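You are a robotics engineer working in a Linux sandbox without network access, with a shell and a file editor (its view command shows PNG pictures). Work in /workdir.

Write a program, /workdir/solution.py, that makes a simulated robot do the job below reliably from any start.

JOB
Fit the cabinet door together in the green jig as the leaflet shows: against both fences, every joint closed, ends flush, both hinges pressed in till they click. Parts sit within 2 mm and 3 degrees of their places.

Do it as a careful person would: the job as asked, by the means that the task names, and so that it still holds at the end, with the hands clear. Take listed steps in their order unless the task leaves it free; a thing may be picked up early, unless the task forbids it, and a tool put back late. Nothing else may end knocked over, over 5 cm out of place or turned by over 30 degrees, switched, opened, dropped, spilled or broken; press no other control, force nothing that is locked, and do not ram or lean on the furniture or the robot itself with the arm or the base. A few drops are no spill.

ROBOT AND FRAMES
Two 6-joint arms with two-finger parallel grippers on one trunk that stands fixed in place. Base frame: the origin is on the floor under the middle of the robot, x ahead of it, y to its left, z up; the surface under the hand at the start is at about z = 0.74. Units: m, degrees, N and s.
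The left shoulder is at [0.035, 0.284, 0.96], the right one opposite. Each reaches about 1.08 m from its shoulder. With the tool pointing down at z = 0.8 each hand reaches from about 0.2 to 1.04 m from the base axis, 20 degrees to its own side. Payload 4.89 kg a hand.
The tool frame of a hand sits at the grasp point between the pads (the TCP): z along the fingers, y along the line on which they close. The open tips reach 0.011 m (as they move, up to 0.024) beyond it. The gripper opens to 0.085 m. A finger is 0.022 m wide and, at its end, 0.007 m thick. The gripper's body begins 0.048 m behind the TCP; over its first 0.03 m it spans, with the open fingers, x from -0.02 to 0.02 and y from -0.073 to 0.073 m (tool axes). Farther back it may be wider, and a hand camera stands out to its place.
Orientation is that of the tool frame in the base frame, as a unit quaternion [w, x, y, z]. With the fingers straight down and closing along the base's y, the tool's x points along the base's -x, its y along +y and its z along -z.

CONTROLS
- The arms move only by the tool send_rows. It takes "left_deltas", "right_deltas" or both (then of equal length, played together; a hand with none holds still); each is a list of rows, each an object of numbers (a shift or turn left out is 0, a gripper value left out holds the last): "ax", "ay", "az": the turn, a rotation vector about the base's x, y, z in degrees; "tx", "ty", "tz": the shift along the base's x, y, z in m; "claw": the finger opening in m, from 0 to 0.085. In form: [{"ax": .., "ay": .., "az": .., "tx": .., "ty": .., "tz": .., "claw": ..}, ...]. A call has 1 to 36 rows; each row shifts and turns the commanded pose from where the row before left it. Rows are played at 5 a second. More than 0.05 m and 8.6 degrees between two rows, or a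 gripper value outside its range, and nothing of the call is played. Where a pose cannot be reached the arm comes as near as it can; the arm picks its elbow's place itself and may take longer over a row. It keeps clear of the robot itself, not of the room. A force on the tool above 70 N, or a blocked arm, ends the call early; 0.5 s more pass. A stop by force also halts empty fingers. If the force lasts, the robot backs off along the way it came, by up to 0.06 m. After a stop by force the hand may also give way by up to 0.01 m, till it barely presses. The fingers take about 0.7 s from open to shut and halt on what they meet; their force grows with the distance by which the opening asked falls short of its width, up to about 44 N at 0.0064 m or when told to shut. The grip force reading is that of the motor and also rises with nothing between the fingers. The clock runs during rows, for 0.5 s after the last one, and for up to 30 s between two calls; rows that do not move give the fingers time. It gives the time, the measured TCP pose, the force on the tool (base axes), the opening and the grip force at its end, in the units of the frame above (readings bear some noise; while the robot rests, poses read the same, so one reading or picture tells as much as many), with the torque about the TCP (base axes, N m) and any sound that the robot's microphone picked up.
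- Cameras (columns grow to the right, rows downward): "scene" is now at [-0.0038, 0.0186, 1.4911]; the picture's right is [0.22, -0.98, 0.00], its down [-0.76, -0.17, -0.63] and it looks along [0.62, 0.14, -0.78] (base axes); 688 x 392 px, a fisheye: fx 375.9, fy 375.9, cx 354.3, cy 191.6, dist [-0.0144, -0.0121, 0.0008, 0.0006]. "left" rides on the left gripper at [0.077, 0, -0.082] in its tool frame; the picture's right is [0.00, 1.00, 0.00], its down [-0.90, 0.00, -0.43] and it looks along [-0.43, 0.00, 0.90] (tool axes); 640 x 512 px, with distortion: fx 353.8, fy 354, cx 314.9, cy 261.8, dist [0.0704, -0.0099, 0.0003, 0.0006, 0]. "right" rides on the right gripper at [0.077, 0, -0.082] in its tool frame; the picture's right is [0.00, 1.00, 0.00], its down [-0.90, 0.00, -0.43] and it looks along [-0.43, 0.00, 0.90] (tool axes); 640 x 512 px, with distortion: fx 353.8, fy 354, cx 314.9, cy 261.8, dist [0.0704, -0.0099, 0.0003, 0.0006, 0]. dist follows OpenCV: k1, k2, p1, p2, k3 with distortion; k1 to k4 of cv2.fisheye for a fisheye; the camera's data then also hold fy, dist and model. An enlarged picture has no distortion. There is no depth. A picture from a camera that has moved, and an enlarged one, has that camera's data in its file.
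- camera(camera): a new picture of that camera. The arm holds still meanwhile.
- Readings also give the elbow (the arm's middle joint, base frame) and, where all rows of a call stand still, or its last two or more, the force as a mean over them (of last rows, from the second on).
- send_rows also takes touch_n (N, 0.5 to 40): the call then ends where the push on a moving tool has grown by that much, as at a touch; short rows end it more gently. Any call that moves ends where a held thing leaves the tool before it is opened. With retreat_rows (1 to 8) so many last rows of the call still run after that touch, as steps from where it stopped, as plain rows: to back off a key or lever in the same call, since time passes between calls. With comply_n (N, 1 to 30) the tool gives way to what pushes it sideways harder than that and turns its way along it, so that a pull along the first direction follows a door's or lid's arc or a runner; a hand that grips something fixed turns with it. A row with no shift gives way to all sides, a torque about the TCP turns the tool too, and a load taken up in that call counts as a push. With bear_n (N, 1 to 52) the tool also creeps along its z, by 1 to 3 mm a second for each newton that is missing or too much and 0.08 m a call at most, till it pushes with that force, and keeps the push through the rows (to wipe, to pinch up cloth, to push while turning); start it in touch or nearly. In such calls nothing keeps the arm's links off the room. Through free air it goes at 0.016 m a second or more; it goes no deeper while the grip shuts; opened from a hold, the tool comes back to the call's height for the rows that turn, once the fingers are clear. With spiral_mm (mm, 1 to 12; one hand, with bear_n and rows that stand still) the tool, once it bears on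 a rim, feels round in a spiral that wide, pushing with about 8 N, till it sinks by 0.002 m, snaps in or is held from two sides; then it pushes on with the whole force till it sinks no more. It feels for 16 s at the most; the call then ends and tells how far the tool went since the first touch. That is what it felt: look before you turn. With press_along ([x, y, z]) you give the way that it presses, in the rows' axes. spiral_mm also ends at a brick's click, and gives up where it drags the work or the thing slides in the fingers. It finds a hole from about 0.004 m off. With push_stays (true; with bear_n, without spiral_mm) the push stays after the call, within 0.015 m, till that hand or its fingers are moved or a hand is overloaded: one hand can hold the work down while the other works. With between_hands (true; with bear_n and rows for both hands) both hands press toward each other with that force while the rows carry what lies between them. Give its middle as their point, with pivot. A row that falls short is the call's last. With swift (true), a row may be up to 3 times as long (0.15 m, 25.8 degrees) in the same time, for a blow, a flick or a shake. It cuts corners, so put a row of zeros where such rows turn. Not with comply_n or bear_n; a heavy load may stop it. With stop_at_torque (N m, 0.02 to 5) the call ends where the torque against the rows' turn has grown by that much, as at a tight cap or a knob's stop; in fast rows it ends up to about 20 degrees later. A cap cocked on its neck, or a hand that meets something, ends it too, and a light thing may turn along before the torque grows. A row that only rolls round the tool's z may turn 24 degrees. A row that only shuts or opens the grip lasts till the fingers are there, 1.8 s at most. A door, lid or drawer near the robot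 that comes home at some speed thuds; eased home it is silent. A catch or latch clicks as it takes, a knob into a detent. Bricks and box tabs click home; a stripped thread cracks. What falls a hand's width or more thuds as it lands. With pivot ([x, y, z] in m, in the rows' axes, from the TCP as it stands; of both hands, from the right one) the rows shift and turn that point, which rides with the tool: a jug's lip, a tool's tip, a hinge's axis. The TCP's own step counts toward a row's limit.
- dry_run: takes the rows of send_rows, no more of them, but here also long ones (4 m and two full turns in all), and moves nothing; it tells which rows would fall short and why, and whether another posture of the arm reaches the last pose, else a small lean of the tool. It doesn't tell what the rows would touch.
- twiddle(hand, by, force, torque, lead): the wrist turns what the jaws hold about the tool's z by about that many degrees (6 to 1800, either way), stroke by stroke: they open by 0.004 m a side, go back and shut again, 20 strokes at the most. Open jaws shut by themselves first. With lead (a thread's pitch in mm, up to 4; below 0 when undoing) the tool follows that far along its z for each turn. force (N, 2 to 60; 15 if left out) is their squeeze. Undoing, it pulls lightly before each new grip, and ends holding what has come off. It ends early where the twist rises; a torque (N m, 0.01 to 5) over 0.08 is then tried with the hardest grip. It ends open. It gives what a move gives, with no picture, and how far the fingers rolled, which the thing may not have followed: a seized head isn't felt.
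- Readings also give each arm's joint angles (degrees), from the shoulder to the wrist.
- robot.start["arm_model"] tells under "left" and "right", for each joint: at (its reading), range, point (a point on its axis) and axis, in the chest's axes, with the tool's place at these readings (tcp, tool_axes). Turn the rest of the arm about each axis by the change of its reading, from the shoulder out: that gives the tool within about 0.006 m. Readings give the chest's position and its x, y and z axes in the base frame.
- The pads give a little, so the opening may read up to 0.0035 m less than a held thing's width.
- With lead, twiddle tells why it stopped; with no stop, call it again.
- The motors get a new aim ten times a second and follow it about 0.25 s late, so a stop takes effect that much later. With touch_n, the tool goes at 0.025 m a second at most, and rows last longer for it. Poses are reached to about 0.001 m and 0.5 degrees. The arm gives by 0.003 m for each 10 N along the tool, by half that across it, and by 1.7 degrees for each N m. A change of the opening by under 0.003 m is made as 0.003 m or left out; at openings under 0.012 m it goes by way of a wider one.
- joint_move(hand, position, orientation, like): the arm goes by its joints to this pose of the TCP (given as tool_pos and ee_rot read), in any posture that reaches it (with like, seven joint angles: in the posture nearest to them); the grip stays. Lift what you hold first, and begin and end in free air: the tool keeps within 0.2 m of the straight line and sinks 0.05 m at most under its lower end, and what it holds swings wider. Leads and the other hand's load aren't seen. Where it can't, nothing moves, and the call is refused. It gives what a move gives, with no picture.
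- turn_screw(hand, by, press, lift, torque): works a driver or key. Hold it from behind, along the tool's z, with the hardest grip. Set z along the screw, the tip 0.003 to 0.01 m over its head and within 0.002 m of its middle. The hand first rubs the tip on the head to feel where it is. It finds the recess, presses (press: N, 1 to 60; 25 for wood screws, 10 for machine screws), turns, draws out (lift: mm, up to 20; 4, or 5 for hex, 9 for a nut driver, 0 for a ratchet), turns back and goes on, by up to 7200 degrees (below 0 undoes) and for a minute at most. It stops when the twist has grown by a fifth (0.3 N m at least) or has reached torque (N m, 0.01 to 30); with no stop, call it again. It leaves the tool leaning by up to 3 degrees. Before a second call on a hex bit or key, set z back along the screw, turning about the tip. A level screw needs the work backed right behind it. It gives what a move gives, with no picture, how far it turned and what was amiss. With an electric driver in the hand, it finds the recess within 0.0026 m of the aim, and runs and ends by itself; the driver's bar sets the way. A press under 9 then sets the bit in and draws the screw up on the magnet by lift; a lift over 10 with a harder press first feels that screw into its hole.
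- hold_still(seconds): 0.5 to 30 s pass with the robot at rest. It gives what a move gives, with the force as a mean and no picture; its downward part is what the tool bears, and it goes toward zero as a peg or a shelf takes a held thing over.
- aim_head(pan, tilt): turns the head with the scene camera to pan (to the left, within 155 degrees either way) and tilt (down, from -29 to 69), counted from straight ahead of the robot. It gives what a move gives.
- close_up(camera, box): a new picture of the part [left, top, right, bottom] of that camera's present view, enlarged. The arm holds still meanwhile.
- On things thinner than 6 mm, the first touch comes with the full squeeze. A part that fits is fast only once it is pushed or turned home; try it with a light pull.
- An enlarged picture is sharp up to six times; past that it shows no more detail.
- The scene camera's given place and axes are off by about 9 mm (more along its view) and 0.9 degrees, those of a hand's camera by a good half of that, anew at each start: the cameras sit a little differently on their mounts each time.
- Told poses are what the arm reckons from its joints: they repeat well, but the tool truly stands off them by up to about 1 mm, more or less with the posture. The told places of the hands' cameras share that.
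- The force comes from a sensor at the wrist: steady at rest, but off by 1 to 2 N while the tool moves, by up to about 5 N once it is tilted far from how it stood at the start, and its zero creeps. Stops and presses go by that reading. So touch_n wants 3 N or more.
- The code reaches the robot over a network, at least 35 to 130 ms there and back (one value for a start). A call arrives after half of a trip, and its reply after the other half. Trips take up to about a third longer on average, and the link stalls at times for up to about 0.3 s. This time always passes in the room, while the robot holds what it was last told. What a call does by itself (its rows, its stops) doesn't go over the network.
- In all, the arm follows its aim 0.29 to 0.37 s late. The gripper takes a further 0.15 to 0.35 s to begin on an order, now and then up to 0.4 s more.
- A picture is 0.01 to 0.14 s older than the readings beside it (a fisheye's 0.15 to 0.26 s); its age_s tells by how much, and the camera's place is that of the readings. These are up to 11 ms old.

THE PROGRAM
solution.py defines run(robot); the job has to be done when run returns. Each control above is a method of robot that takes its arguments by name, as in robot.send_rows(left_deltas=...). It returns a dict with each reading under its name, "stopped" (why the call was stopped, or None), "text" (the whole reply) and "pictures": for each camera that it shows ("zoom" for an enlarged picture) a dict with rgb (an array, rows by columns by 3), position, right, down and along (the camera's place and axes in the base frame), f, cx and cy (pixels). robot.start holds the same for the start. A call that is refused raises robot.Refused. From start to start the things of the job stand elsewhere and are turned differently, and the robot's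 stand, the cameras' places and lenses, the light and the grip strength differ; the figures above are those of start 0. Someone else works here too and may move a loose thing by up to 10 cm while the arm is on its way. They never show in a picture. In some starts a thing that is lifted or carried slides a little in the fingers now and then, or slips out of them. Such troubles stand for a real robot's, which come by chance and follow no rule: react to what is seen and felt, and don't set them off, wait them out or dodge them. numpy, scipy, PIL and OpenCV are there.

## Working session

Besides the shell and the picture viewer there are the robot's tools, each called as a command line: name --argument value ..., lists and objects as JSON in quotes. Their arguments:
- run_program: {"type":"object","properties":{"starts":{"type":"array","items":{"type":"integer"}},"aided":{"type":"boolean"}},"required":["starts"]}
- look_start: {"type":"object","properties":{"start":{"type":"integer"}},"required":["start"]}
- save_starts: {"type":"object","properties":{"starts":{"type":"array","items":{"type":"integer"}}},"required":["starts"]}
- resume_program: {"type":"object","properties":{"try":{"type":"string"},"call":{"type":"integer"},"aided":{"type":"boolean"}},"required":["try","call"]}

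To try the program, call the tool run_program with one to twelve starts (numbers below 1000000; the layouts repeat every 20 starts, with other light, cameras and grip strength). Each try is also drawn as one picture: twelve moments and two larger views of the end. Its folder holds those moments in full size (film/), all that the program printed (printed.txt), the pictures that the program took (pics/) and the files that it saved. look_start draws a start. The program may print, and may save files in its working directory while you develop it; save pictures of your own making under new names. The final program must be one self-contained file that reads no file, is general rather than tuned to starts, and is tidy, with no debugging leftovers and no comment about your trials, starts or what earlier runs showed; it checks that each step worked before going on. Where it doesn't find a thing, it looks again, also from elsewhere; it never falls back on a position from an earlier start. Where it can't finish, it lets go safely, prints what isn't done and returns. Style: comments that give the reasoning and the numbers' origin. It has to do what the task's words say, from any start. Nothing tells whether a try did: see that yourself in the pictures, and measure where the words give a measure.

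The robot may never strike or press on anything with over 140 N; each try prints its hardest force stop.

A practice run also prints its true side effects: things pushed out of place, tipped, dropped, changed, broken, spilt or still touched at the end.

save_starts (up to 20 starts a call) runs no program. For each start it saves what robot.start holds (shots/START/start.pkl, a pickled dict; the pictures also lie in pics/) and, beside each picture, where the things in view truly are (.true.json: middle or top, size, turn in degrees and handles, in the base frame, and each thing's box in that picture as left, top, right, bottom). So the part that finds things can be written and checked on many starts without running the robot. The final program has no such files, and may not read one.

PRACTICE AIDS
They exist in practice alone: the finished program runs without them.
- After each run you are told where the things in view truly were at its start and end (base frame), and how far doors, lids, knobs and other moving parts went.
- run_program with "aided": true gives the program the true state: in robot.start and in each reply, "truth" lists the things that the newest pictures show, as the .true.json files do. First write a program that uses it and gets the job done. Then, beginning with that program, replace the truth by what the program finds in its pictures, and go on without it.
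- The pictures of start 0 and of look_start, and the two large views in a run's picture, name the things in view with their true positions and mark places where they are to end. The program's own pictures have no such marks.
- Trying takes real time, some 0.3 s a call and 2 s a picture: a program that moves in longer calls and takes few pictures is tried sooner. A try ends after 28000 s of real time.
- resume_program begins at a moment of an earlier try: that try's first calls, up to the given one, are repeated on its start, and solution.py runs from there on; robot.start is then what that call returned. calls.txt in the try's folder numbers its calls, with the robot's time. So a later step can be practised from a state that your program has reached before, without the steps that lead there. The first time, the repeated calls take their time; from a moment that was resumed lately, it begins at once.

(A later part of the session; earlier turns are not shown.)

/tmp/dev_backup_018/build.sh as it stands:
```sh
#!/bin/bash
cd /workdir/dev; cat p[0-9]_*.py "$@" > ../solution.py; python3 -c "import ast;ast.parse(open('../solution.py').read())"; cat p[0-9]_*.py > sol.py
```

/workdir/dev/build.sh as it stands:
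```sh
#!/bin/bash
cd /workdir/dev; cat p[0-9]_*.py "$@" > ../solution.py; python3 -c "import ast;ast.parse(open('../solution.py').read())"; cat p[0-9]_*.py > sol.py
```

```bash
cd /workdir/dev; cat p7_hinge.py; cat d_run.py; cat t9.py; cat hook_probe.txt; cat score.py; cat res.sh log.sh
```

```text
# ---------------------------------------------------------------------------------------------
# Hinges
# ---------------------------------------------------------------------------------------------

class Hinge(Part):
    """One hinge. Most lie tipped over, and no single grasp both lifts such a hinge and presses
    it in. So it is first stood on its cup on the table, and then taken anew from above."""

    # Tilt and roll of the faces of its convex hull on which it can lie, and of its lying with
    # the arm's tip propped on the holder.
    RESTS = ((109.5, 0), (92, 0), (0, 0), (90, 180), (90, 145), (90, -145), (108, 90), (108, -90))
    SPREAD = 0.036  # the fingers' opening around the 17.5 mm of its arm
    OVER_DOWELS = 0.042
    HOVER = shift(0, 0.022, 0.045)  # from the bore; here the camera sees it in front of the flange

    def __init__(self, bench, name, y):
        super().__init__(bench, name, HINGE, shift(93 * MM, y, THICKNESS) @ turn("z", -90))
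        self.arm = bench.left

    def advance(self):
        """Looks at the hinge and takes the next step with it. True once it has clicked home."""
        pose = self.locate()
        LOG(self.name, TRUE(pose))
        bench, arm = self.bench, self.arm
        bore = arm.jig @ self.place
        # Upright and this low, it can only be in the bore, even if the door has shifted.
        if norm((pose - bore)[:2, 3]) < 0.025 and pose[2, 3] < bore[2, 3] + 8 * MM and tilt_of(pose) < 8:
            # Should the microphone miss the click, the flange's lying on the wood tells as much.
            return self.press(shift(*(pose - bore)[:2, 3]) @ bore) < 0.5 * MM or arm.heard_click()
        self.expected = pose
        plan = self.plan(self.levelled(pose))
        if plan is None:
            self.arm = bench.other(arm)
            raise Trouble(f"the {self.name} lies where the {arm.name} hand cannot take it")
        grasp, goal = plan
        self.take(pose, self.levelled(pose) @ grasp)
        if apart(goal, bore) < MM:
            self.press(self.insert(grasp))
            return arm.heard_click()
        self.set_down(grasp, goal)
        return False

    # Finding it

    def rests(self, point):
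        """The ways in which it may lie near that point, each about the hinge's middle."""
        jig, table = self.arm.jig, self.bench.table(self.arm)
        on_jig = all(np.abs(apply(inv(jig), point)[:2]) < [0.17, 0.21])
        poses = [shift(0, -HINGE.middle[1], table + 22 * MM)]
        for (tilt, roll), level in itertools.product(self.RESTS, [table] + [jig[2, 3], jig[2, 3] + 0.017] * on_jig):
            pose = turn("x", tilt) @ turn("z", roll) @ shift(*-HINGE.middle)
            poses.append(shift(z=level - apply(pose, HINGE.skeleton)[:, 2].min()) @ pose)
        return poses

    def inspect(self, point, guess=None):
        """The pose of a hinge near that point, from two pictures at right angles; or None."""
        views = self.bench.stereo(self.arm, point, 0.27, 0.19)
        if guess is None:
            poses = search(views, HINGE, self.rests(point), point, 0.05, range(0, 360, 6), 2 * MM, 30)
        else:
            poses = search(views, HINGE, [shift(*-point[:2]) @ guess], point, 0.012, range(-9, 10, 3), MM, 6)
        poses = [fit(views, HINGE, pose, reaches=(3 * MM, 2 * MM)) for pose in poses]
        poses.sort(key=lambda pose: -support(views, HINGE, pose)[1].mean())
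        poses = [fit(views, HINGE, pose, ANY_WAY * 0.3, reaches=(3 * MM, 2 * MM, 2 * MM, MM)) for pose in poses[:5]]
        marks = [support(views, HINGE, pose)[1].mean() for pose in poses]
        LOG('  inspect', np.array(marks), [round(tilt_of(pose)) for pose in poses])
        return poses[int(np.argmax(marks))] if max(marks) > 0.5 else None

    def locate(self):
        bench, arm = self.bench, self.arm
        spots = [(0.03, 0.46), (0.0, 0.3)]
        if self.fell_at is not None:
            spots.insert(0, apply(inv(arm.jig), self.fell_at)[:2])
        elif self.expected is not None:
            pose = self.inspect(apply(self.expected, HINGE.middle), self.expected)
            if pose is not None:
                return pose
            spots.insert(0, (inv(arm.jig) @ self.expected)[:2, 3])
        self.expected = self.fell_at = None
        for arm, point, view in bench.overviews(spots, 0.38):
            self.arm = arm
            mark, holder = detect([view], HOLDER, [shift(z=bench.table(arm))], point, 0.2, range(0, 180, 3))[0]
            if mark > 0.6:
                bench.loose[HOLDER] = [(HOLDER, holder)]
            fitted = [pose[:3, 3] for shape, pose in bench.built(arm) if shape is HINGE]
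            shines = [spot for spot in glints(view, point, 0.22) if all(norm(spot - at) > 0.06 for at in fitted)]
            LOG('  holder', round(mark, 2), 'glints', np.array(shines).ravel())
            found = []
            for spot in shines[:3]:
                pose = self.inspect(spot) if len(found + fitted) < 2 else None
                if pose is not None and all(norm(pose[:3, 3] - at) > 0.02 for at in fitted + [p[:3, 3] for p in found]):
                    found.append(pose)
            if found:
                # One that stands is taken first, as it is the more in the way.
                found.sort(key=lambda pose: tilt_of(pose) > 45)
                bench.loose[HINGE] = [(HINGE, pose) for pose in found]
                return found[0]
        raise Missing(self.name)

    # Moving it

    @staticmethod
    def grasp(yaw, lean, height, beyond):
        """A grasp of its arm, in the hinge's frame: the fingers cross the arm's axis at that
        height, and their tips reach so far beyond it (both in mm)."""
        return shift(0, ARM_AXIS, height * MM) @ pointing_down(yaw, lean) @ shift(z=beyond * MM - tip_reach(0.017))

    @staticmethod
    def levelled(pose):
        """The pose into which closing fingers roll a hinge that lies on an edge of its arm."""
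        if tilt_of(pose) < 45:
            return pose
        roll = (np.degrees(np.arctan2(pose[2, 1], pose[2, 0])) + 45) % 90 - 45
        return pose @ shift(y=ARM_AXIS) @ turn("z", roll) @ shift(y=-ARM_AXIS)

    def spots(self):
        """Level ground: the table where the stiles have lain, and, in both arms' reach, the panels."""
        return ([self.arm.jig @ shift(x, 0.27, -BOARD_HEIGHT) for x in (-0.04, 0.04, -0.11)]
                + [pose @ shift(z=6 * MM) for shape, pose in self.bench.built(self.arm) if shape is PANEL])

    def carry(self, tool):
        # The hinge hangs up to 75 mm below the TCP; a leaning hand's camera hangs as low.
        arm = self.arm
        radius = 0.17 if max(lean_of(arm.pose), lean_of(tool)) > 35 else 0.06
        arm.travel(tool, self.bench.clear_level(arm, [arm.pose, tool], radius) + 0.075)

    def workable(self, arm, tool, obstacles):
        return (all(arm.reaches(shift(z=lift) @ tool) for lift in (0, 0.06))
                and min(clearance(tool, opening, obstacles) for opening in (0.017, self.SPREAD)) > 1.5 * MM)

    def plan(self, pose):
        """A grasp and a destination: the bore if possible, else a spot to stand it on, else one
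        to lay it on with its arm towards the robot, from where it can be stood up; else None."""
        bench, arm = self.bench, self.arm
        obstacles = bench.obstacles(arm, pose)
        left, bore = bench.left, bench.left.jig @ self.place
        finals = [grasp for grasp in (self.grasp(90, lean, 50, 14) for lean in range(0, 41, 5))
                  if self.workable(left, bore @ grasp, bench.built(left)) and left.reaches(bore @ self.HOVER @ grasp)]
        if not finals:
            raise Trouble(f"the bore for the {self.name} is out of reach")
        if arm is left and tilt_of(pose) < 20 and self.workable(left, pose @ finals[0], obstacles):
            return finals[0], bore
        grasps = []
        for yaw, lean in itertools.product((90, -90, 0, 180), range(-130, 131, 5)):
            # A lying hinge's arm is highest near the cup; shallower grasps keep off the holder.
            options = [self.grasp(yaw, lean, height, beyond) for beyond in (7, 3, 0, -3)
                       for height in (34, 22, 50) if height > 30 or abs(lean) > 70]
            if lean_of(pose @ options[0]) < 66:
                grasps += itertools.islice((grasp for grasp in options if self.workable(arm, pose @ grasp, obstacles)), 1)
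        spots = self.spots()
        standing = [spot @ shift(z=CUP_DEPTH) @ turn("z", yaw) for spot in spots for yaw in range(0, 360, 15)]
        standing = [goal for goal in standing if self.workable(left, goal @ finals[0], obstacles)]
        lying = [spot @ shift(0.03, 0, 17 * MM) @ turn("z", -90) @ turn("x", 109.5) for spot in spots]
        for goals in (standing, lying):
            goals = [goal for goal in goals if all(shape.distance(other, apply(goal, HINGE.points)).min() > 8 * MM
                                                   for shape, other in obstacles if shape not in (BOARD, PANEL))]

            def cost(plan):
                tools = pose @ plan[0], plan[1] @ plan[0]
                return max(map(lean_of, tools)) + 0.02 * arm.rolling(*tools) + 100 * apart(plan[1], spots[0])

            for grasp, goal in sorted(((grasp, goal) for grasp in grasps for goal in goals
                                       if lean_of(goal @ grasp) < 71), key=cost):
                if self.workable(arm, goal @ grasp, obstacles):
                    LOG('  plan', round(tilt_of(goal)), round(lean_of(pose @ grasp)), round(lean_of(goal @ grasp)), round(yaw_of(goal)))
                    return grasp, goal
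        return None

    def take(self, pose, tool):
        bench, arm = self.bench, self.arm
        arm.travel(shift(z=0.045) @ tool, bench.safe_height(arm), claw=self.SPREAD)
        view = arm.view()
        mark = support([view], HINGE, fit([view], HINGE, pose, reaches=(2 * MM, MM)))[1].mean()
        LOG('  last look', round(mark, 2))
        if mark < 0.35:
            raise Trouble(f"the {self.name} is no longer where it was")
        if arm.move(tool, pace=GENTLE, touch_n=7):
            raise Trouble(f"something is in the way of the fingers at the {self.name}")
        arm.settle(tool)
        arm.grip(0.0)
        LOG('  took', arm.opening, arm.force)
        if not 0.011 < arm.opening < 0.024:
            raise Trouble(f"the fingers missed the {self.name}")
        bench.pick_up(arm, pose)
        arm.heard = ""
        arm.move(shift(z=0.016) @ arm.pose, pace=GENTLE)

    def set_down(self, grasp, goal):
        arm = self.arm
        self.carry(shift(z=0.018) @ goal @ grasp)
        arm.feel([0, 0, -0.028], 3)
        LOG('  down', (arm.pose - goal @ grasp)[:3, 3] * 1e3)
        self.expected, self.arm = goal, self.bench.left
        self.bench.let_go(arm, self.SPREAD)

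    def insert(self, grasp):
        """Measures flange and bore in one picture, so that the camera's errors cancel, and
        lowers the cup into the bore. Gives the bore's pose."""
        bench, arm = self.bench, self.arm
        bore = arm.jig @ self.place
        self.carry(bore @ self.HOVER @ grasp)
        held = arm.pose @ inv(grasp)
        view = arm.view(apply(held, [0, -0.015, 0]), 0.12)
        flanges = [fit([view], FLANGE, held @ shift(0, y * MM, z * MM), np.array([0.01, 0.002, 0.01, 1, 1, 1]),
                       reaches=np.array([3, 2, 2, 1, 1, 0.5, 0.5]) * MM) for y in range(-9, 10, 3) for z in (0, -6)]
        marks = [support([view], FLANGE, flange, within=0.4 * MM)[1].mean() for flange in flanges]
        flange = flanges[int(np.argmax(marks))]
        # One picture does not tell its tilt, which the fingers keep anyway.
        held = nudged(held, change(held, flange) * [1, 1, 1, 0, 0, 1])
        stile = next(pose for shape, pose in bench.built(arm) if shape is BORED_STILE)
        rough = fit([view], BORED_STILE, stile, others=[(HINGE, held)]) @ inv(stile) @ bore
        bore = fit([view], SEAT, rough, others=[(HINGE, held)], reaches=np.array([2, 2, 1, 0.5, 0.5]) * MM)
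        LOG('  in hand', change(arm.pose @ inv(grasp), flange) * [1e3, 1e3, 1e3, 1, 1, 1], round(max(marks), 2), 'bore', (bore - arm.jig @ self.place)[:2, 3] * 1e3, support([view], SEAT, bore, [(HINGE, held)])[1].mean().round(2))
        above = shift(z=CUP_DEPTH + 4 * MM) @ bore @ inv(held) @ arm.pose
        # A touch 5 mm off the middle gives the hand's height with the cup on the rim.
        arm.move(shift(*-5 * MM * arm.jig[:3, 0]) @ above, pace=STEADY)
        arm.feel([0, 0, -0.01], 4)
        rim = arm.pose[2, 3]
        arm.move(shift(z=4 * MM) @ arm.pose, above, pace=GENTLE)
        arm.settle(above)
        arm.feel([0, 0, -0.02], 4)
        LOG('  sank', round((rim - arm.pose[2, 3]) * 1e3, 1), 'rim', round((above[2, 3] - rim) * 1e3, 1), change(above, arm.pose) * [1e3, 1e3, 1e3, 1, 1, 1])
        if rim - arm.pose[2, 3] < MM:
            arm.send([{}] * 3, bear_n=8, spiral_mm=2, press_along=DOWN.tolist())
            LOG('  spiral', (arm.pose - above)[:3, 3] * 1e3, arm.force)
        if rim - arm.pose[2, 3] < MM:
            arm.move(shift(z=0.02) @ arm.pose, pace=GENTLE)
            raise Trouble(f"the {self.name} did not enter its bore")
        # Held fast, the cup may jam in its bevel; let go, it centres itself and drops in.
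        arm.grip(self.OVER_DOWELS)
        arm.loaded, self.expected = False, bore
        return bore

    def press(self, bore):
        """Presses on the flange with a fingertip over each dowel, harder step by step, till the
        hinge clicks, and tells how high the flange then is. The hand leans, so that the palm
        passes the hinge's arm."""
        bench, arm = self.bench, self.arm
        seated = bore @ at_tips([0, 6 * MM, 1.8 * MM], self.OVER_DOWELS, 90, 20)
        above = shift(z=0.014) @ seated
        if apart(arm.pose, above) < 0.04:
            arm.move(above, pace=STEADY)
        else:
            arm.travel(above, bench.safe_height(arm), claw=self.OVER_DOWELS)
        arm.feel([0, 0, -0.018], 4)
        depth = 0.0
        # A step adds some 7 N; the task gives 45 N as the most that a push fit takes.
        while not arm.heard_click() and arm.force[2] < 54 and depth < 0.05:
            arm.send([{"tz": -2.5 * MM}] * 2)
            depth += 5 * MM
        LOG('  pressed', (arm.pose - seated)[:3, 3] * 1e3, arm.force, arm.heard)
        gap = (arm.pose - seated)[2, 3]
        self.expected = bore
        arm.send([{"tz": depth / 4}] * 4)
        arm.move(shift(z=0.03) @ arm.pose, pace=STEADY)
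        return gap


import pickle,time,os
np.set_printoptions(precision=2,suppress=True,linewidth=170)
STATE={}
def LOG(*a):
    with open('log.txt','a') as f: print(f"[{STATE['r'].n} {STATE['r'].clock:.0f}s]",*a,file=f)
class Spy:
    def __init__(s,r): s.r=r; s.n=0; s.clock=r.start['clock']; s.start=r.start; s.Refused=r.Refused; s.truth=None
    def __getattr__(s,k):
        f=getattr(s.r,k)
        def g(**kw):
            o=f(**kw); s.n+=1; s.clock=o.get('clock',s.clock)
            if o.get('stopped') and 'as was asked' not in o['stopped']: LOG('STOPPED',o['stopped'])
            for key in o:
                if key not in s.start and 'mean force' not in key and 'joints allow' not in key and key not in('taken','truth') and not key.startswith('stopped in') and 'times; it' not in key and 'stops so far' not in key: LOG('KEY',key,o[key])
            if o.get('truth') and o.get('pictures'): s.truth=o['truth']
            return o
        return g
_view=Arm.view
def view(self,*a,**k):
    v=_view(self,*a,**k); r=STATE['r']
    cv2.imwrite(f'v{r.n:03d}.png',v.rgb[...,::-1])
    d={k:x for k,x in v.__dict__.items() if k not in('rgb','slopes','clear')}
    STATE.setdefault('views',{})[r.n]=dict(view=d,hand=self.name,opening=self.opening,jig=self.jig,truth=r.truth)
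    pickle.dump(STATE['views'],open('views.pkl','wb'))
    return v
Arm.view=view
class Pk(pickle.Pickler):
    def persistent_id(s,o):
        if isinstance(o,Spy): return 'robot'
        if isinstance(o,Shape): return [k for k,v in globals().items() if v is o][0]
        if isinstance(o,type) and globals().get(o.__name__) is o and o.__module__==Shape.__module__: return o.__name__
class Up(pickle.Unpickler):
    def persistent_load(s,p): return STATE['r'] if p=='robot' else globals()[p]
def SAVE(bench,part):
    r=STATE['r']; LOG('--',part.name)
    if not os.path.exists('start.pkl'): pickle.dump(r.start,open('start.pkl','wb'))
    with open(f'state_{r.n}.pkl','wb') as f: Pk(f).dump((bench,STATE['steps']))
def LOAD():
    t,n=open('/workdir/dev/resume.txt').read().split(); r=STATE['r']; r.n=int(n)
    r.start=pickle.load(open(f'/workdir/runs/{t}/start.pkl','rb'))
    return Up(open(f'/workdir/runs/{t}/state_{n}.pkl','rb')).load()
def run(robot):
    robot=STATE['r']=Spy(robot); t0=time.time()
    if robot.clock>0: bench,steps=LOAD()
    else:
      bench=Bench(robot); bench.find_jig()
      for a in (bench.left,bench.right): LOG(a.name,a.jig[:3,3]*1e3,round(yaw_of(a.jig),2),a.mount[:3,3]*1e3)
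      steps=leaflet(bench)
      if os.path.exists('/workdir/dev/only.txt'): steps=[steps[int(i)] for i in open('/workdir/dev/only.txt').read().split()]
      else: steps=with_checks(steps)
    STATE['steps']=steps; STATE['bench']=bench
    if os.path.exists('/workdir/dev/hook.py'): exec(open('/workdir/dev/hook.py').read(),globals())
    try:
        while steps: complete(bench,steps[0]); last=steps.pop(0)
    except (Trouble,SystemExit) as e: LOG('GAVE UP',e); print(e)
    else: LOG('DONE'); bench.look(bench.left,bench.left.jig[:3,3],.34,yaw=0); SAVE(bench,last)
    bench.withdraw()
def TRUE(pose,name='press-in hinge',c=(0,.0015,.03)):
    c=apply(pose,c); T=[t for t in STATE['r'].truth or [] if t['name']==name.replace('panel','door panel')]; s=f"at {c*1e3} yaw {yaw_of(pose):.1f} tilt {tilt_of(pose):.1f}"
    if not T: return s
    t=min(T,key=lambda t:norm(c-t['centre'])); return s+f" err {(c-t['centre'])*1e3} true yaw {t['yaw']} tilt {t.get('tilt')}"
from lv import *
import json,glob,re,time,sys
import ds
sol.LOG=lambda *a: OUT.append(' '.join(map(str,a[1:])))
for s in map(int,sys.argv[1:]):
    f=Fake(s); g=find_green_board(f.start['pictures']['scene'])
    if g is None: print(s,'no board'); continue
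    jig=shift(round((g[0,3]-.025)/.05)*.05+.025,round(g[1,3]/.05)*.05,.752)
    if s in(0,2,17): jig[1,3]-=.05
    b=bench(s,jig); b.working=b.left; P=leaflet(b); T=ds.truth(s); OUT=[]
    def poses(name,post): return [shift(*t['centre'])@turn('z',t['yaw'])@turn('x',t.get('tilt',0) if 'press' in name else 0)@post for t in T if t['name']==name]
    wood={n:poses(n,shift(z=-.0095)@turn('z',90 if 'rail' in n else 0)) for n in('bored stile','plain stile','end rail','middle rail')}
    pc=[np.array(t['centre']) for t in T if t['name']=='door panel']; pan=[]
    if len(pc)==2:
        d=pc[1]-pc[0]; yaw=np.degrees(np.arctan2(d[1],d[0]))+90; pan=[shift(*c)@turn('z',yaw)@turn('x',90)@shift(z=-.003) for c in sorted(pc,key=lambda c:norm(c-b.right.base))]
        b.loose[RACK]=[(RACK,shift(*(pc[0]+pc[1])[:2]/2,.74)@turn('z',yaw))]
    H=poses('press-in hinge',shift(0,-.0015,-.03))
    b.loose.update({PLAIN_STILE:[(PLAIN_STILE,p) for p in wood['bored stile']+wood['plain stile']],MIDDLE_RAIL:[(MIDDLE_RAIL,p) for p in wood['end rail']+wood['middle rail']],PANEL:[(PANEL,p) for p in pan],HINGE:[(HINGE,p) for p in H],HOLDER:[(HOLDER,p) for p in poses('hinge holder',shift(z=-.011))]})
    for part in P:
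        L=pan if part.shape is PANEL else H if part.shape is HINGE else wood[part.shape.name]
        if L:
            p=L.pop(0); arm=b.nearest_arm(p[:3,3]); t=time.time()
            try: part.plan(p) if part.shape is HINGE else part.plan_fetch(arm,p) if part.shape is PANEL else part.plan_carry(arm,p)
            except Trouble as e: OUT.append(f'FAIL {part.name} {p[:2,3]} {yaw_of(p):.0f}')
            if time.time()-t>3: OUT[-1]+=f' ({time.time()-t:.0f}s)'
            b.pick_up(arm,p)
        else: OUT.append('-')
        b.fitted.append(part)
    print(s,jig[:2,3],'|'.join(o.replace('0 0.002 False','.').replace('0 0.106 0 0 0','.') for o in OUT))
_feel=Arm.feel
def feel(self,way,force,step=2*MM):
    if list(way)==[0,0,-0.02]:
        above=self.pose; cup=apply(self.jig,[.093,-.1,0]); bore=self.jig@STATE['steps'][0].place
        for x,y,a in [(0,0,0),(0,0,1.4),(0,0,-2),(0,0,3),(0,.7,0),(1,0,0),(0,-1,0),(-1.5,0,0),(1.5,0,0),(0,1.2,0),(1,1,1),(0,2,0),(2.2,0,0)]:
            c=np.r_[cup[:2],self.jig[2,3]+.022]
            p=shift(x*MM,y*MM)@shift(*c)@turn('z',a)@shift(*-c)@above
            self.move(shift(z=.003)@p,p,pace=GENTLE); self.settle(p)
            hit=_feel(self,[0,0,-0.016],4); d=(self.pose-p)[2,3]*1e3+14.5
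            self.grip(.042); self.loaded=False
            top=bore @ at_tips([0, 6 * MM, 20 * MM], .042, 90, 20); self.move(top,pace=STEADY); _feel(self,[0,0,-.02],3)
            h=(self.pose-top)[2,3]*1e3+20-1.8
            LOG('probe',(x,y,a),round(d,1),'after release',round(h,1))
            self.move(top,pace=GENTLE); g=shift(z=(h-14.5)*MM)@above; self.move(g,pace=STEADY); self.settle(g); self.grip(0); self.move(above,pace=GENTLE)
        raise SystemExit('probed')
    return _feel(self,way,force,step)
Arm.feel=feel
# score.py N : digest of last N runs from the last aided view
import sys,glob,pickle,numpy as np,re
np.set_printoptions(precision=0,suppress=True,linewidth=200)
P={'bored stile':[(87,0)],'plain stile':[(-87,0)],'end rail':[(0,140),(0,-140)],'middle rail':[(0,0)],'door panel':[(0,70),(0,-70)],'press-in hinge':[(94.5,100),(94.5,-100)]}
for d in sorted(glob.glob('/workdir/runs/*'))[-int(sys.argv[1]):]:
    L=open(d+'/log.txt').read().splitlines()
    V=pickle.load(open(d+'/views.pkl','rb')); v=V[max(V)]; j=(np.round(v['jig'][:2,3]/.025)*25)
    print('==',d[14:],sum('-- ' in l for l in L),'rounds',L[-1][:12],'DONE' if any('DONE' in l for l in L) else 'NOT DONE')
    if v['truth']:
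        out=[]
        for t in v['truth']:
            if t['name'] in P:
                c=np.array(t['centre'])*1e3; e=min((c[:2]-j-p for p in P[t['name']]),key=np.linalg.norm); out.append(f"{t['name'][0]}{e[0]:+.0f}{e[1]:+.0f}"+('' if round(c[2]) in(761,762,802) else f"z{c[2]:.0f}"))
        print('  ',' '.join(out))
    for l in L:
        if re.search('TROUBLE|GAVE|spiral|firmer|slanted|reach'+('|'+sys.argv[2] if len(sys.argv)>2 else ''),l): print('  ',l[:170])
#!/bin/bash
echo "$1 $2" > /workdir/dev/resume.txt; /workdir/dev/build.sh d_run.py
#!/bin/bash
cd /workdir; d=$(ls -d runs/*|tail -1); echo $d; cat $d/log.txt
```

```bash
cd /workdir/dev; sed -i 's/            try: part.plan(p) if part.shape is HINGE else part.plan_fetch(arm,p) if part.shape is PANEL else part.plan_carry(arm,p)/            try:\n                if (part.plan(p) if part.shape is HINGE else part.plan_fetch(arm,p) if part.shape is PANEL else part.plan_carry(arm,p)) is None: raise Trouble("none")/' t9.py; ./build.sh d_run.py; nproc; (for s in 0 1 2 3 4 5 6 7 8 9 10 11 12 13 14 15 16 17 18 19; do echo $s; done) | xargs -P 4 -n 5 python3 t9.py 2>&1 | sort -n | cut -c1-220
```

```text
2
0 [0.78 0.05] .|.|.|2.|.|.|.|110 0 0 -90|0 55 55 135
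1 [0.73 0.1 ] .|.|.|.|.|.|.|110 0 0 -90|110 0 0 -90
2 [0.78 0.15] .|3.|.|.|.|.|.|0 50 60 -135|0 47 45 -90
3 [0.63 0.  ] .|.|.|.|.|.|.|0 55 55 -45|110 0 0 -90
4 [0.63 0.15] .|.|.|.|.|.|.|0 47 45 -45|110 0 0 -90
5 [0.73 0.05] .|.|.|.|.|.|14..|0 55 55 30|0 40 70 15
6 [0.73 0.  ] .|.|.|.|.|.|.|0 50 60 -135|110 0 0 -90
7 [0.73 0.05] .|.|.|.|.|.|.|110 0 0 -90|110 0 0 -90
8 [0.83 0.1 ] .|3.|.|.|30 0.106 0 30 0|.|.|0 47 45 45|110 0 0 -90
9 [0.83 0.1 ] 14..|3.|.|.|16 0.106 0 0 0|.|.|0 54 55 45|110 0 0 -90
10 [0.73 0.15] 58.0 0.002 True|10 0.002 True|.|.|.|.|.|0 47 45 -30|0 40 70 -45
11 [0.73 0.05] 2.|.|.|.|.|.|.|110 0 0 -90|110 0 0 -90
12 [0.73 0.05] .|.|.|0 -1.0 False|.|.|.|0 55 55 75|0 55 55 -45
13 [ 0.78 -0.05] 1.|.|.|.|.|.|.|110 0 0 -90|110 0 0 -90
14 [0.73 0.05] .|.|.|.|.|.|.|0 47 45 -60
15 [0.68 0.05] .|.|.|.|.|.|.|0 47 45 30|0 45 65 -120
16 [0.73 0.05] .|.|.|.|.|.|.|0 50 60 -165|110 0 0 -90
17 [0.73 0.05] .|.|.|.|.|2.|.|110 0 0 -90
18 [ 0.68 -0.05] .|.|.|.|.|.|.|0 55 55 30|110 0 0 -90
19 [0.83 0.15] .|0 0.002 True|.|.|10 0.106 0 10 0|.|.|0 47 45 45|0 45 65 -15
```

run_program --starts '[10,2,13,4,6]'

```text
start 10: the program ran to its end; ended at 809 s after 441 calls; force stops 0; side effects: none; picture: runs/023_start10/film.png
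truly, at the start (base frame, m): bored stile middle [0.742, 0.381, 0.749], turned -2.0 degrees; plain stile middle [0.802, 0.49, 0.749], turned -173.0 degrees; end rail middle [0.964, -0.189, 0.749], turned 137.0 degrees; middle rail middle [0.626, -0.202, 0.749], turned 156.0 degrees; end rail middle [0.636, -0.374, 0.749], turned 55.0 degrees; door panel middle [0.769, -0.124, 0.801], turned 90.0 degrees; door panel middle [0.839, -0.118, 0.801], turned 90.0 degrees; press-in hinge middle [0.76, 0.616, 0.759], turned -40.0 degrees; hinge holder middle [0.743, 0.585, 0.751], turned 0.0 degrees; leaflet middle [1.07, 0.141, 0.873], turned -95.0 degrees
truly, at the end (base frame, m): bored stile middle [0.812, 0.15, 0.761], turned -90.0 degrees; plain stile middle [0.638, 0.15, 0.761], turned -90.0 degrees; end rail middle [0.725, 0.01, 0.761], turned 90.0 degrees; middle rail middle [0.725, 0.149, 0.761], turned -90.0 degrees; end rail middle [0.725, 0.29, 0.761], turned -90.0 degrees; door panel middle [0.726, 0.221, 0.761], turned -90.0 degrees; door panel middle [0.726, 0.08, 0.761], turned -90.0 degrees; press-in hinge middle [0.819, 0.25, 0.802], turned -90.0 degrees; press-in hinge middle [0.819, 0.05, 0.802], turned -90.0 degrees; hinge holder middle [0.743, 0.585, 0.751], turned 0.0 degrees; panel holder middle [0.801, -0.122, 0.757], turned -85.0 degrees
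middle rail: the middle rail is no longer where it was

start 2: the program ran to its end; ended at 782 s after 459 calls; force stops 0; side effects: none; picture: runs/023_start2/film.png
truly, at the start (base frame, m): bored stile middle [0.743, 0.386, 0.749], turned 1.0 degrees; plain stile middle [0.773, 0.497, 0.749], turned -2.0 degrees; end rail middle [0.671, -0.201, 0.749], turned -87.0 degrees; middle rail middle [0.668, -0.105, 0.749], turned 99.0 degrees; end rail middle [0.707, -0.382, 0.749], turned -98.0 degrees; door panel middle [0.818, -0.207, 0.801], turned 0.0 degrees; door panel middle [0.877, -0.169, 0.801], turned 0.0 degrees; press-in hinge middle [0.724, 0.66, 0.749], turned -89.0 degrees; press-in hinge middle [0.891, 0.642, 0.759], turned -73.0 degrees; panel holder middle [0.847, -0.188, 0.757], turned -56.0 degrees
truly, at the end (base frame, m):

start 13: the program ran to its end; ended at 884 s after 500 calls; force stops 0; side effects: none; picture: runs/023_start13/film.png
truly, at the start (base frame, m): bored stile middle [0.778, 0.209, 0.749], turned -6.0 degrees; plain stile middle [0.798, 0.304, 0.749], turned 2.0 degrees; end rail middle [0.683, -0.402, 0.749], turned -102.0 degrees; middle rail middle [0.689, -0.292, 0.749], turned -101.0 degrees; end rail middle [0.777, -0.529, 0.749], turned 67.0 degrees; door panel middle [0.847, -0.369, 0.801], turned -90.0 degrees; door panel middle [0.911, -0.397, 0.801], turned -90.0 degrees; press-in hinge middle [0.72, 0.467, 0.749], turned 125.0 degrees; press-in hinge middle [0.867, 0.518, 0.749], turned 40.0 degrees; panel holder middle [0.879, -0.383, 0.757], turned -114.0 degrees
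truly, at the end (base frame, m): bored stile middle [0.862, -0.051, 0.761], turned -90.0 degrees; plain stile middle [0.688, -0.05, 0.761], turned -90.0 degrees; end rail middle [0.775, 0.09, 0.761], turned -90.0 degrees; middle rail middle [0.775, -0.05, 0.761], turned -90.0 degrees; end rail middle [0.775, -0.19, 0.761], turned 90.0 degrees; door panel middle [0.774, 0.02, 0.761], turned -90.0 degrees; door panel middle [0.775, -0.119, 0.761], turned -90.0 degrees; press-in hinge middle [0.869, 0.049, 0.802], turned -90.0 degrees; press-in hinge middle [0.869, -0.151, 0.802], turned -90.0 degrees; hinge holder middle [0.791, 0.423, 0.751], turned 24.0 degrees
second end rail: the second end rail is no longer where it was

start 4: the program ran to its end; ended at 809 s after 452 calls; force stops 0; side effects: none; picture: runs/023_start4/film.png
truly, at the start (base frame, m): bored stile middle [0.645, 0.389, 0.749], turned -4.0 degrees; plain stile middle [0.67, 0.5, 0.749], turned 1.0 degrees; end rail middle [0.556, -0.141, 0.749], turned -128.0 degrees; middle rail middle [0.514, -0.346, 0.749], turned -1.0 degrees; end rail middle [0.632, -0.353, 0.749], turned -133.0 degrees; door panel middle [0.674, -0.139, 0.801], turned 0.0 degrees; door panel middle [0.744, -0.146, 0.801], turned 0.0 degrees; press-in hinge middle [0.501, 0.637, 0.759], turned -33.0 degrees; press-in hinge middle [0.677, 0.643, 0.749], turned -5.0 degrees; panel holder middle [0.709, -0.142, 0.757], turned -95.0 degrees; hinge holder middle [0.559, 0.62, 0.751], turned 11.0 degrees
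truly, at the end (base frame, m): bored stile middle [0.712, 0.15, 0.761], turned -90.0 degrees; plain stile middle [0.538, 0.15, 0.761], turned -90.0 degrees; end rail middle [0.625, 0.29, 0.761], turned -90.0 degrees; middle rail middle [0.625, 0.149, 0.761], turned 90.0 degrees; end rail middle [0.625, 0.01, 0.761], turned 90.0 degrees; door panel middle [0.625, 0.221, 0.761], turned -90.0 degrees; door panel middle [0.625, 0.081, 0.761], turned -90.0 degrees; press-in hinge middle [0.719, 0.25, 0.802], turned -90.0 degrees; press-in hinge middle [0.719, 0.05, 0.802], turned -90.0 degrees; hinge holder middle [0.56, 0.619, 0.751], turned 11.0 degrees; panel holder middle [0.709, -0.142, 0.757], turned -95.0 degrees

start 6: the program ran to its end; ended at 774 s after 453 calls; force stops 0; side effects: none; picture: runs/023_start6/film.png
truly, at the start (base frame, m): bored stile middle [0.757, 0.242, 0.749], turned -3.0 degrees; plain stile middle [0.821, 0.339, 0.749], turned 2.0 degrees; end rail middle [0.651, -0.313, 0.749], turned -89.0 degrees; middle rail middle [0.635, -0.229, 0.749], turned -93.0 degrees; end rail middle [0.593, -0.453, 0.749], turned 25.0 degrees; door panel middle [0.878, -0.332, 0.801], turned -90.0 degrees; door panel middle [0.945, -0.31, 0.801], turned -90.0 degrees; press-in hinge middle [0.721, 0.506, 0.749], turned -84.0 degrees; press-in hinge middle [0.805, 0.56, 0.749], turned -133.0 degrees
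truly, at the end (base frame, m): bored stile middle [0.812, 0.0, 0.761], turned -90.0 degrees; plain stile middle [0.638, 0.0, 0.761], turned -90.0 degrees; end rail middle [0.725, -0.139, 0.761], turned 90.0 degrees; middle rail middle [0.725, 0.0, 0.761], turned -90.0 degrees; end rail middle [0.725, 0.14, 0.761], turned -90.0 degrees; door panel middle [0.726, 0.071, 0.761], turned -90.0 degrees; door panel middle [0.725, -0.07, 0.761], turned -90.0 degrees; press-in hinge middle [0.819, -0.1, 0.802], turned -90.0 degrees; press-in hinge middle [0.819, 0.1, 0.802], turned -90.0 degrees; hinge holder middle [0.802, 0.456, 0.751], turned 8.0 degrees
```

```bash
cd /workdir/dev; python3 score.py 5 'sank|pressed'
```

```text
== 023_start10 40 rounds [440 805s] - DONE
   [149 281s] TROUBLE the middle rail is no longer where it was
   [373 688s]   sank 9.8 rim 1.4 [  0.09   0.53 -11.25  -0.23  -0.23   0.03]
   [380 700s]   pressed [ 0.66 -0.42 -1.37] [-1.   1.  26.7] snap
   [419 775s]   sank 9.8 rim 1.3 [ -0.01   0.15 -11.1    0.11  -0.23   0.35]
   [425 785s]   pressed [-0.36 -0.39 -0.57] [-4.7 -0.7 24.4] snap
== 023_start13 44 rounds [499 881s] - DONE
   [254 432s] TROUBLE the second end rail is no longer where it was
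   [410 713s]   sank 9.6 rim 3.5 [  0.1    0.15 -13.08  -0.2    0.23  -0.2 ]
   [419 727s]   pressed [-1.12 -0.28 -0.37] [-8.6  7.5 41.5] snap
   [473 833s]   sank 2.4 rim 3.1 [-0.2  -0.07 -5.54 -0.13 -0.04 -0.14]
   [480 845s]   pressed [ 1.14 -1.09  0.23] [-1.   1.   0.2] snap
== 023_start2 41 rounds [458 779s] - DONE
   [389 663s]   sank 9.7 rim 1.3 [  0.22   0.23 -11.     0.21   0.53   0.31]
   [396 674s]   pressed [ 0.74  0.13 -0.47] [-3.8  4.9 30.9] snap
   [436 748s]   sank 9.3 rim 2.1 [  0.31  -0.33 -11.43  -0.11  -0.    -0.43]
   [443 759s]   pressed [ 0.02 -0.46 -0.07] [-6.3  1.1 31.5] snap
== 023_start4 42 rounds [451 806s] - DONE
   [387 689s]   sank 9.2 rim 2.9 [  0.15  -0.45 -12.06   0.     0.12  -0.34]
   [394 700s]   pressed [ 0.15 -0.74 -0.07] [-5.1  2.8 32.8] snap
   [430 777s]   sank 9.8 rim 1.7 [ -0.16  -0.36 -11.53   0.11  -0.11   0.03]
   [436 788s]   pressed [ 0.72 -0.34 -0.87] [-2.   0.4 23.3] snap
== 023_start6 41 rounds [452 770s] - DONE
   [366 617s]   sank 1.0 rim 1.5 [ 0.38 -0.02 -2.47 -0.16 -0.4   0.01]
   [372 627s]   pressed [-0.11 -0.73  0.23] [-5.1  0.3 22.6] snap
   [426 725s]   sank 9.2 rim 1.9 [ -0.01   0.12 -11.07  -0.11  -0.    -0.13]
   [433 736s]   pressed [0.31 0.54 0.03] [-8.8  2.6 33.1] snap
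```

View /workdir/runs/023_start2/film.png

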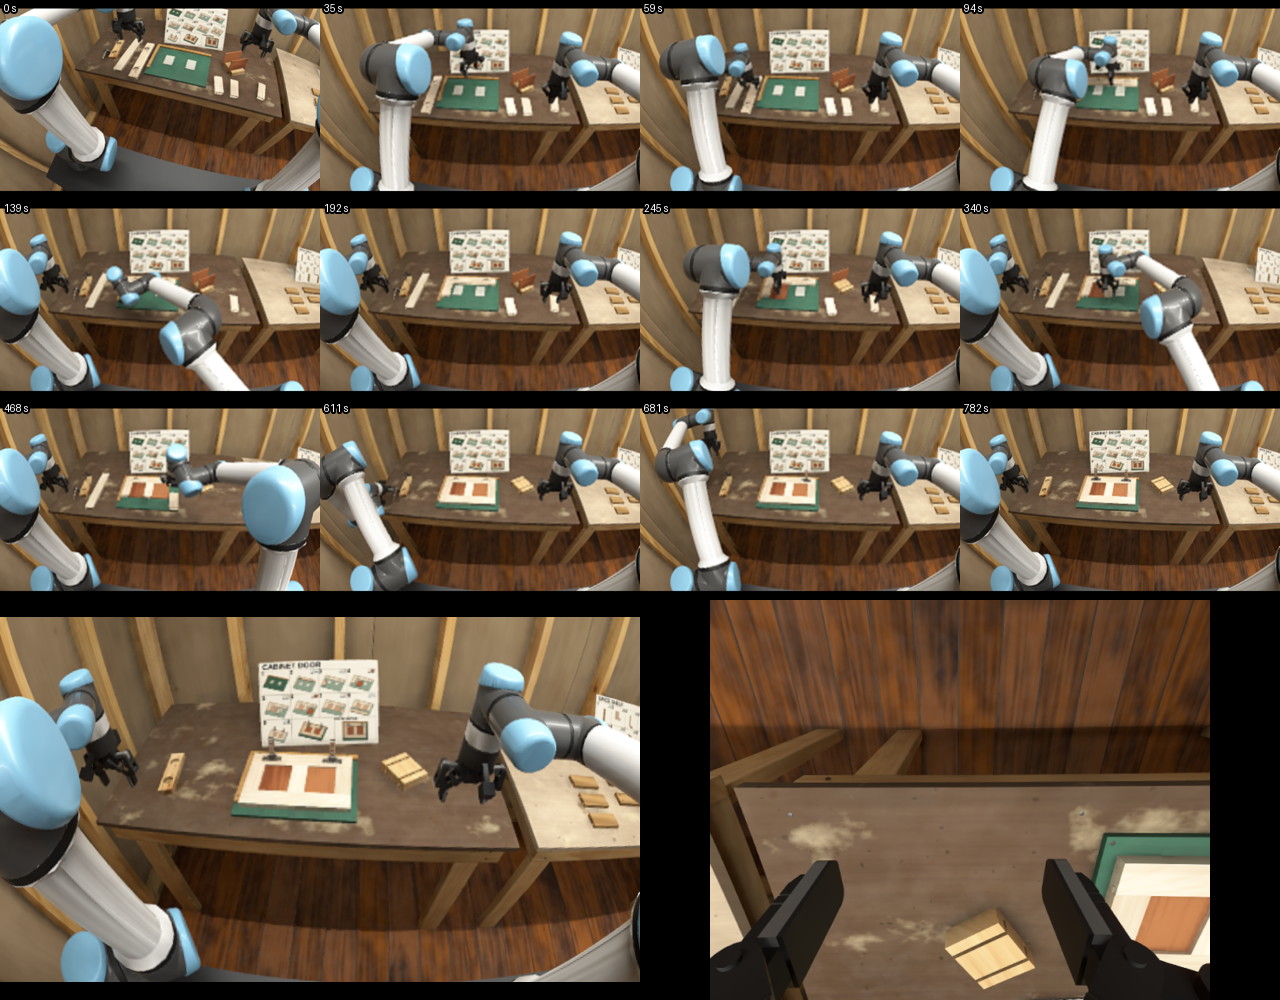

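```bash
cd /workdir; tail -42 runs/023_start13/log.txt | cut -c1-250; sed -n 470,484p runs/023_start13/calls.txt | cut -c1-250
```

```text
[421 730s] -- second hinge
[424 736s]   holder 0.93 glints [0.7  0.45 0.75]
[428 741s]   inspect [0.73 0.48 0.35 0.37 0.35] [110, 94, 3, 111, 1]
[428 741s] second hinge at [719.85 467.2  749.65] yaw 125.4 tilt 110.0
[428 741s]   plan 110 0 0 -90
[430 748s]   last look 0.71
[434 755s]   took 0.018 [-1.4  0.7  0. ]
[437 766s]   down [-0.23  0.41  0.54]
[439 768s] -- second hinge
[444 776s]   inspect [0.65 0.55 0.41 0.41 0.41] [110, 108, 110, 110, 111]
[444 776s] second hinge at [734.14 220.09 749.49] yaw -89.5 tilt 110.3
[444 776s]   plan 0 50 60 -45
[446 781s]   last look 0.76
[450 788s]   took 0.018 [0.3 3.4 1.9]
[453 799s]   down [-0.47  0.21 -0.43]
[455 803s] -- second hinge
[460 812s]   inspect [0.66 0.41 0.37 0.34 0.31] [1, 1, 3, 1, 1]
[460 812s] second hinge at [733.43 220.36 783.12] yaw -43.6 tilt 0.5
[462 815s]   last look 0.55
[466 822s]   took 0.018 [-1.1  1.1 -0.3]
[469 826s]   in hand [ 1.27  0.24 -0.99 -0.12 -1.11 -0.11] 0.75 bore [ 1.23 -1.45] 0.95
[473 833s]   sank 2.4 rim 3.1 [-0.2  -0.07 -5.54 -0.13 -0.04 -0.14]
[480 845s] STOPPED stopped in row 2 (left hand): the held thing left the tool; the commanded pose is now the measured one
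[480 845s] KEY heard snap
[480 845s]   pressed [ 1.14 -1.09  0.23] [-1.   1.   0.2] snap
[482 848s] -- bored stile
[485 855s]   confirm 0.95
[485 855s] bored stile right miss [ 0.31 -0.94  0.  ] -0.0 at [862.14 -51.37 761.87] yaw -89.9 tilt 0.0
[485 855s] -- first end rail
[489 864s]   confirm 0.98
[489 864s] first end rail left miss [-0.    0.14 -0.  ] -0.03 at [773.73  89.95 761.57] yaw 0.4 tilt 0.0
[489 864s] -- middle rail
[491 866s]   confirm 0.98
[491 866s] middle rail left miss [-0.    0.29 -0.  ] -0.03 at [774.69 -49.9  761.57] yaw 0.4 tilt 0.0
[491 866s] -- second end rail
[494 872s]   confirm 0.97
[494 872s] second end rail right miss [-0.   0.4  0. ] -0.02 at [ 775.04 -190.16  761.87] yaw -179.9 tilt 0.0
[494 872s] -- plain stile
[496 874s]   confirm 0.96
[496 874s] plain stile right miss [-0.21  0.73 -0.3 ] -0.01 at [687.61 -49.96 761.57] yaw 90.1 tilt 0.0
[496 874s] DONE
[499 881s] -- plain stile
470 828.2 s send_rows
471 829.9 s send_rows
472 831.6 s send_rows
473 833.3 s send_rows
474 834.8 s send_rows
475 836.5 s send_rows
476 839.1 s send_rows
477 840.2 s send_rows
478 841.3 s send_rows
479 843.2 s send_rows
480 844.9 s send_rows
481 846.4 s send_rows
482 847.9 s send_rows
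483 851.8 s send_rows
484 855.3 s send_rows
```

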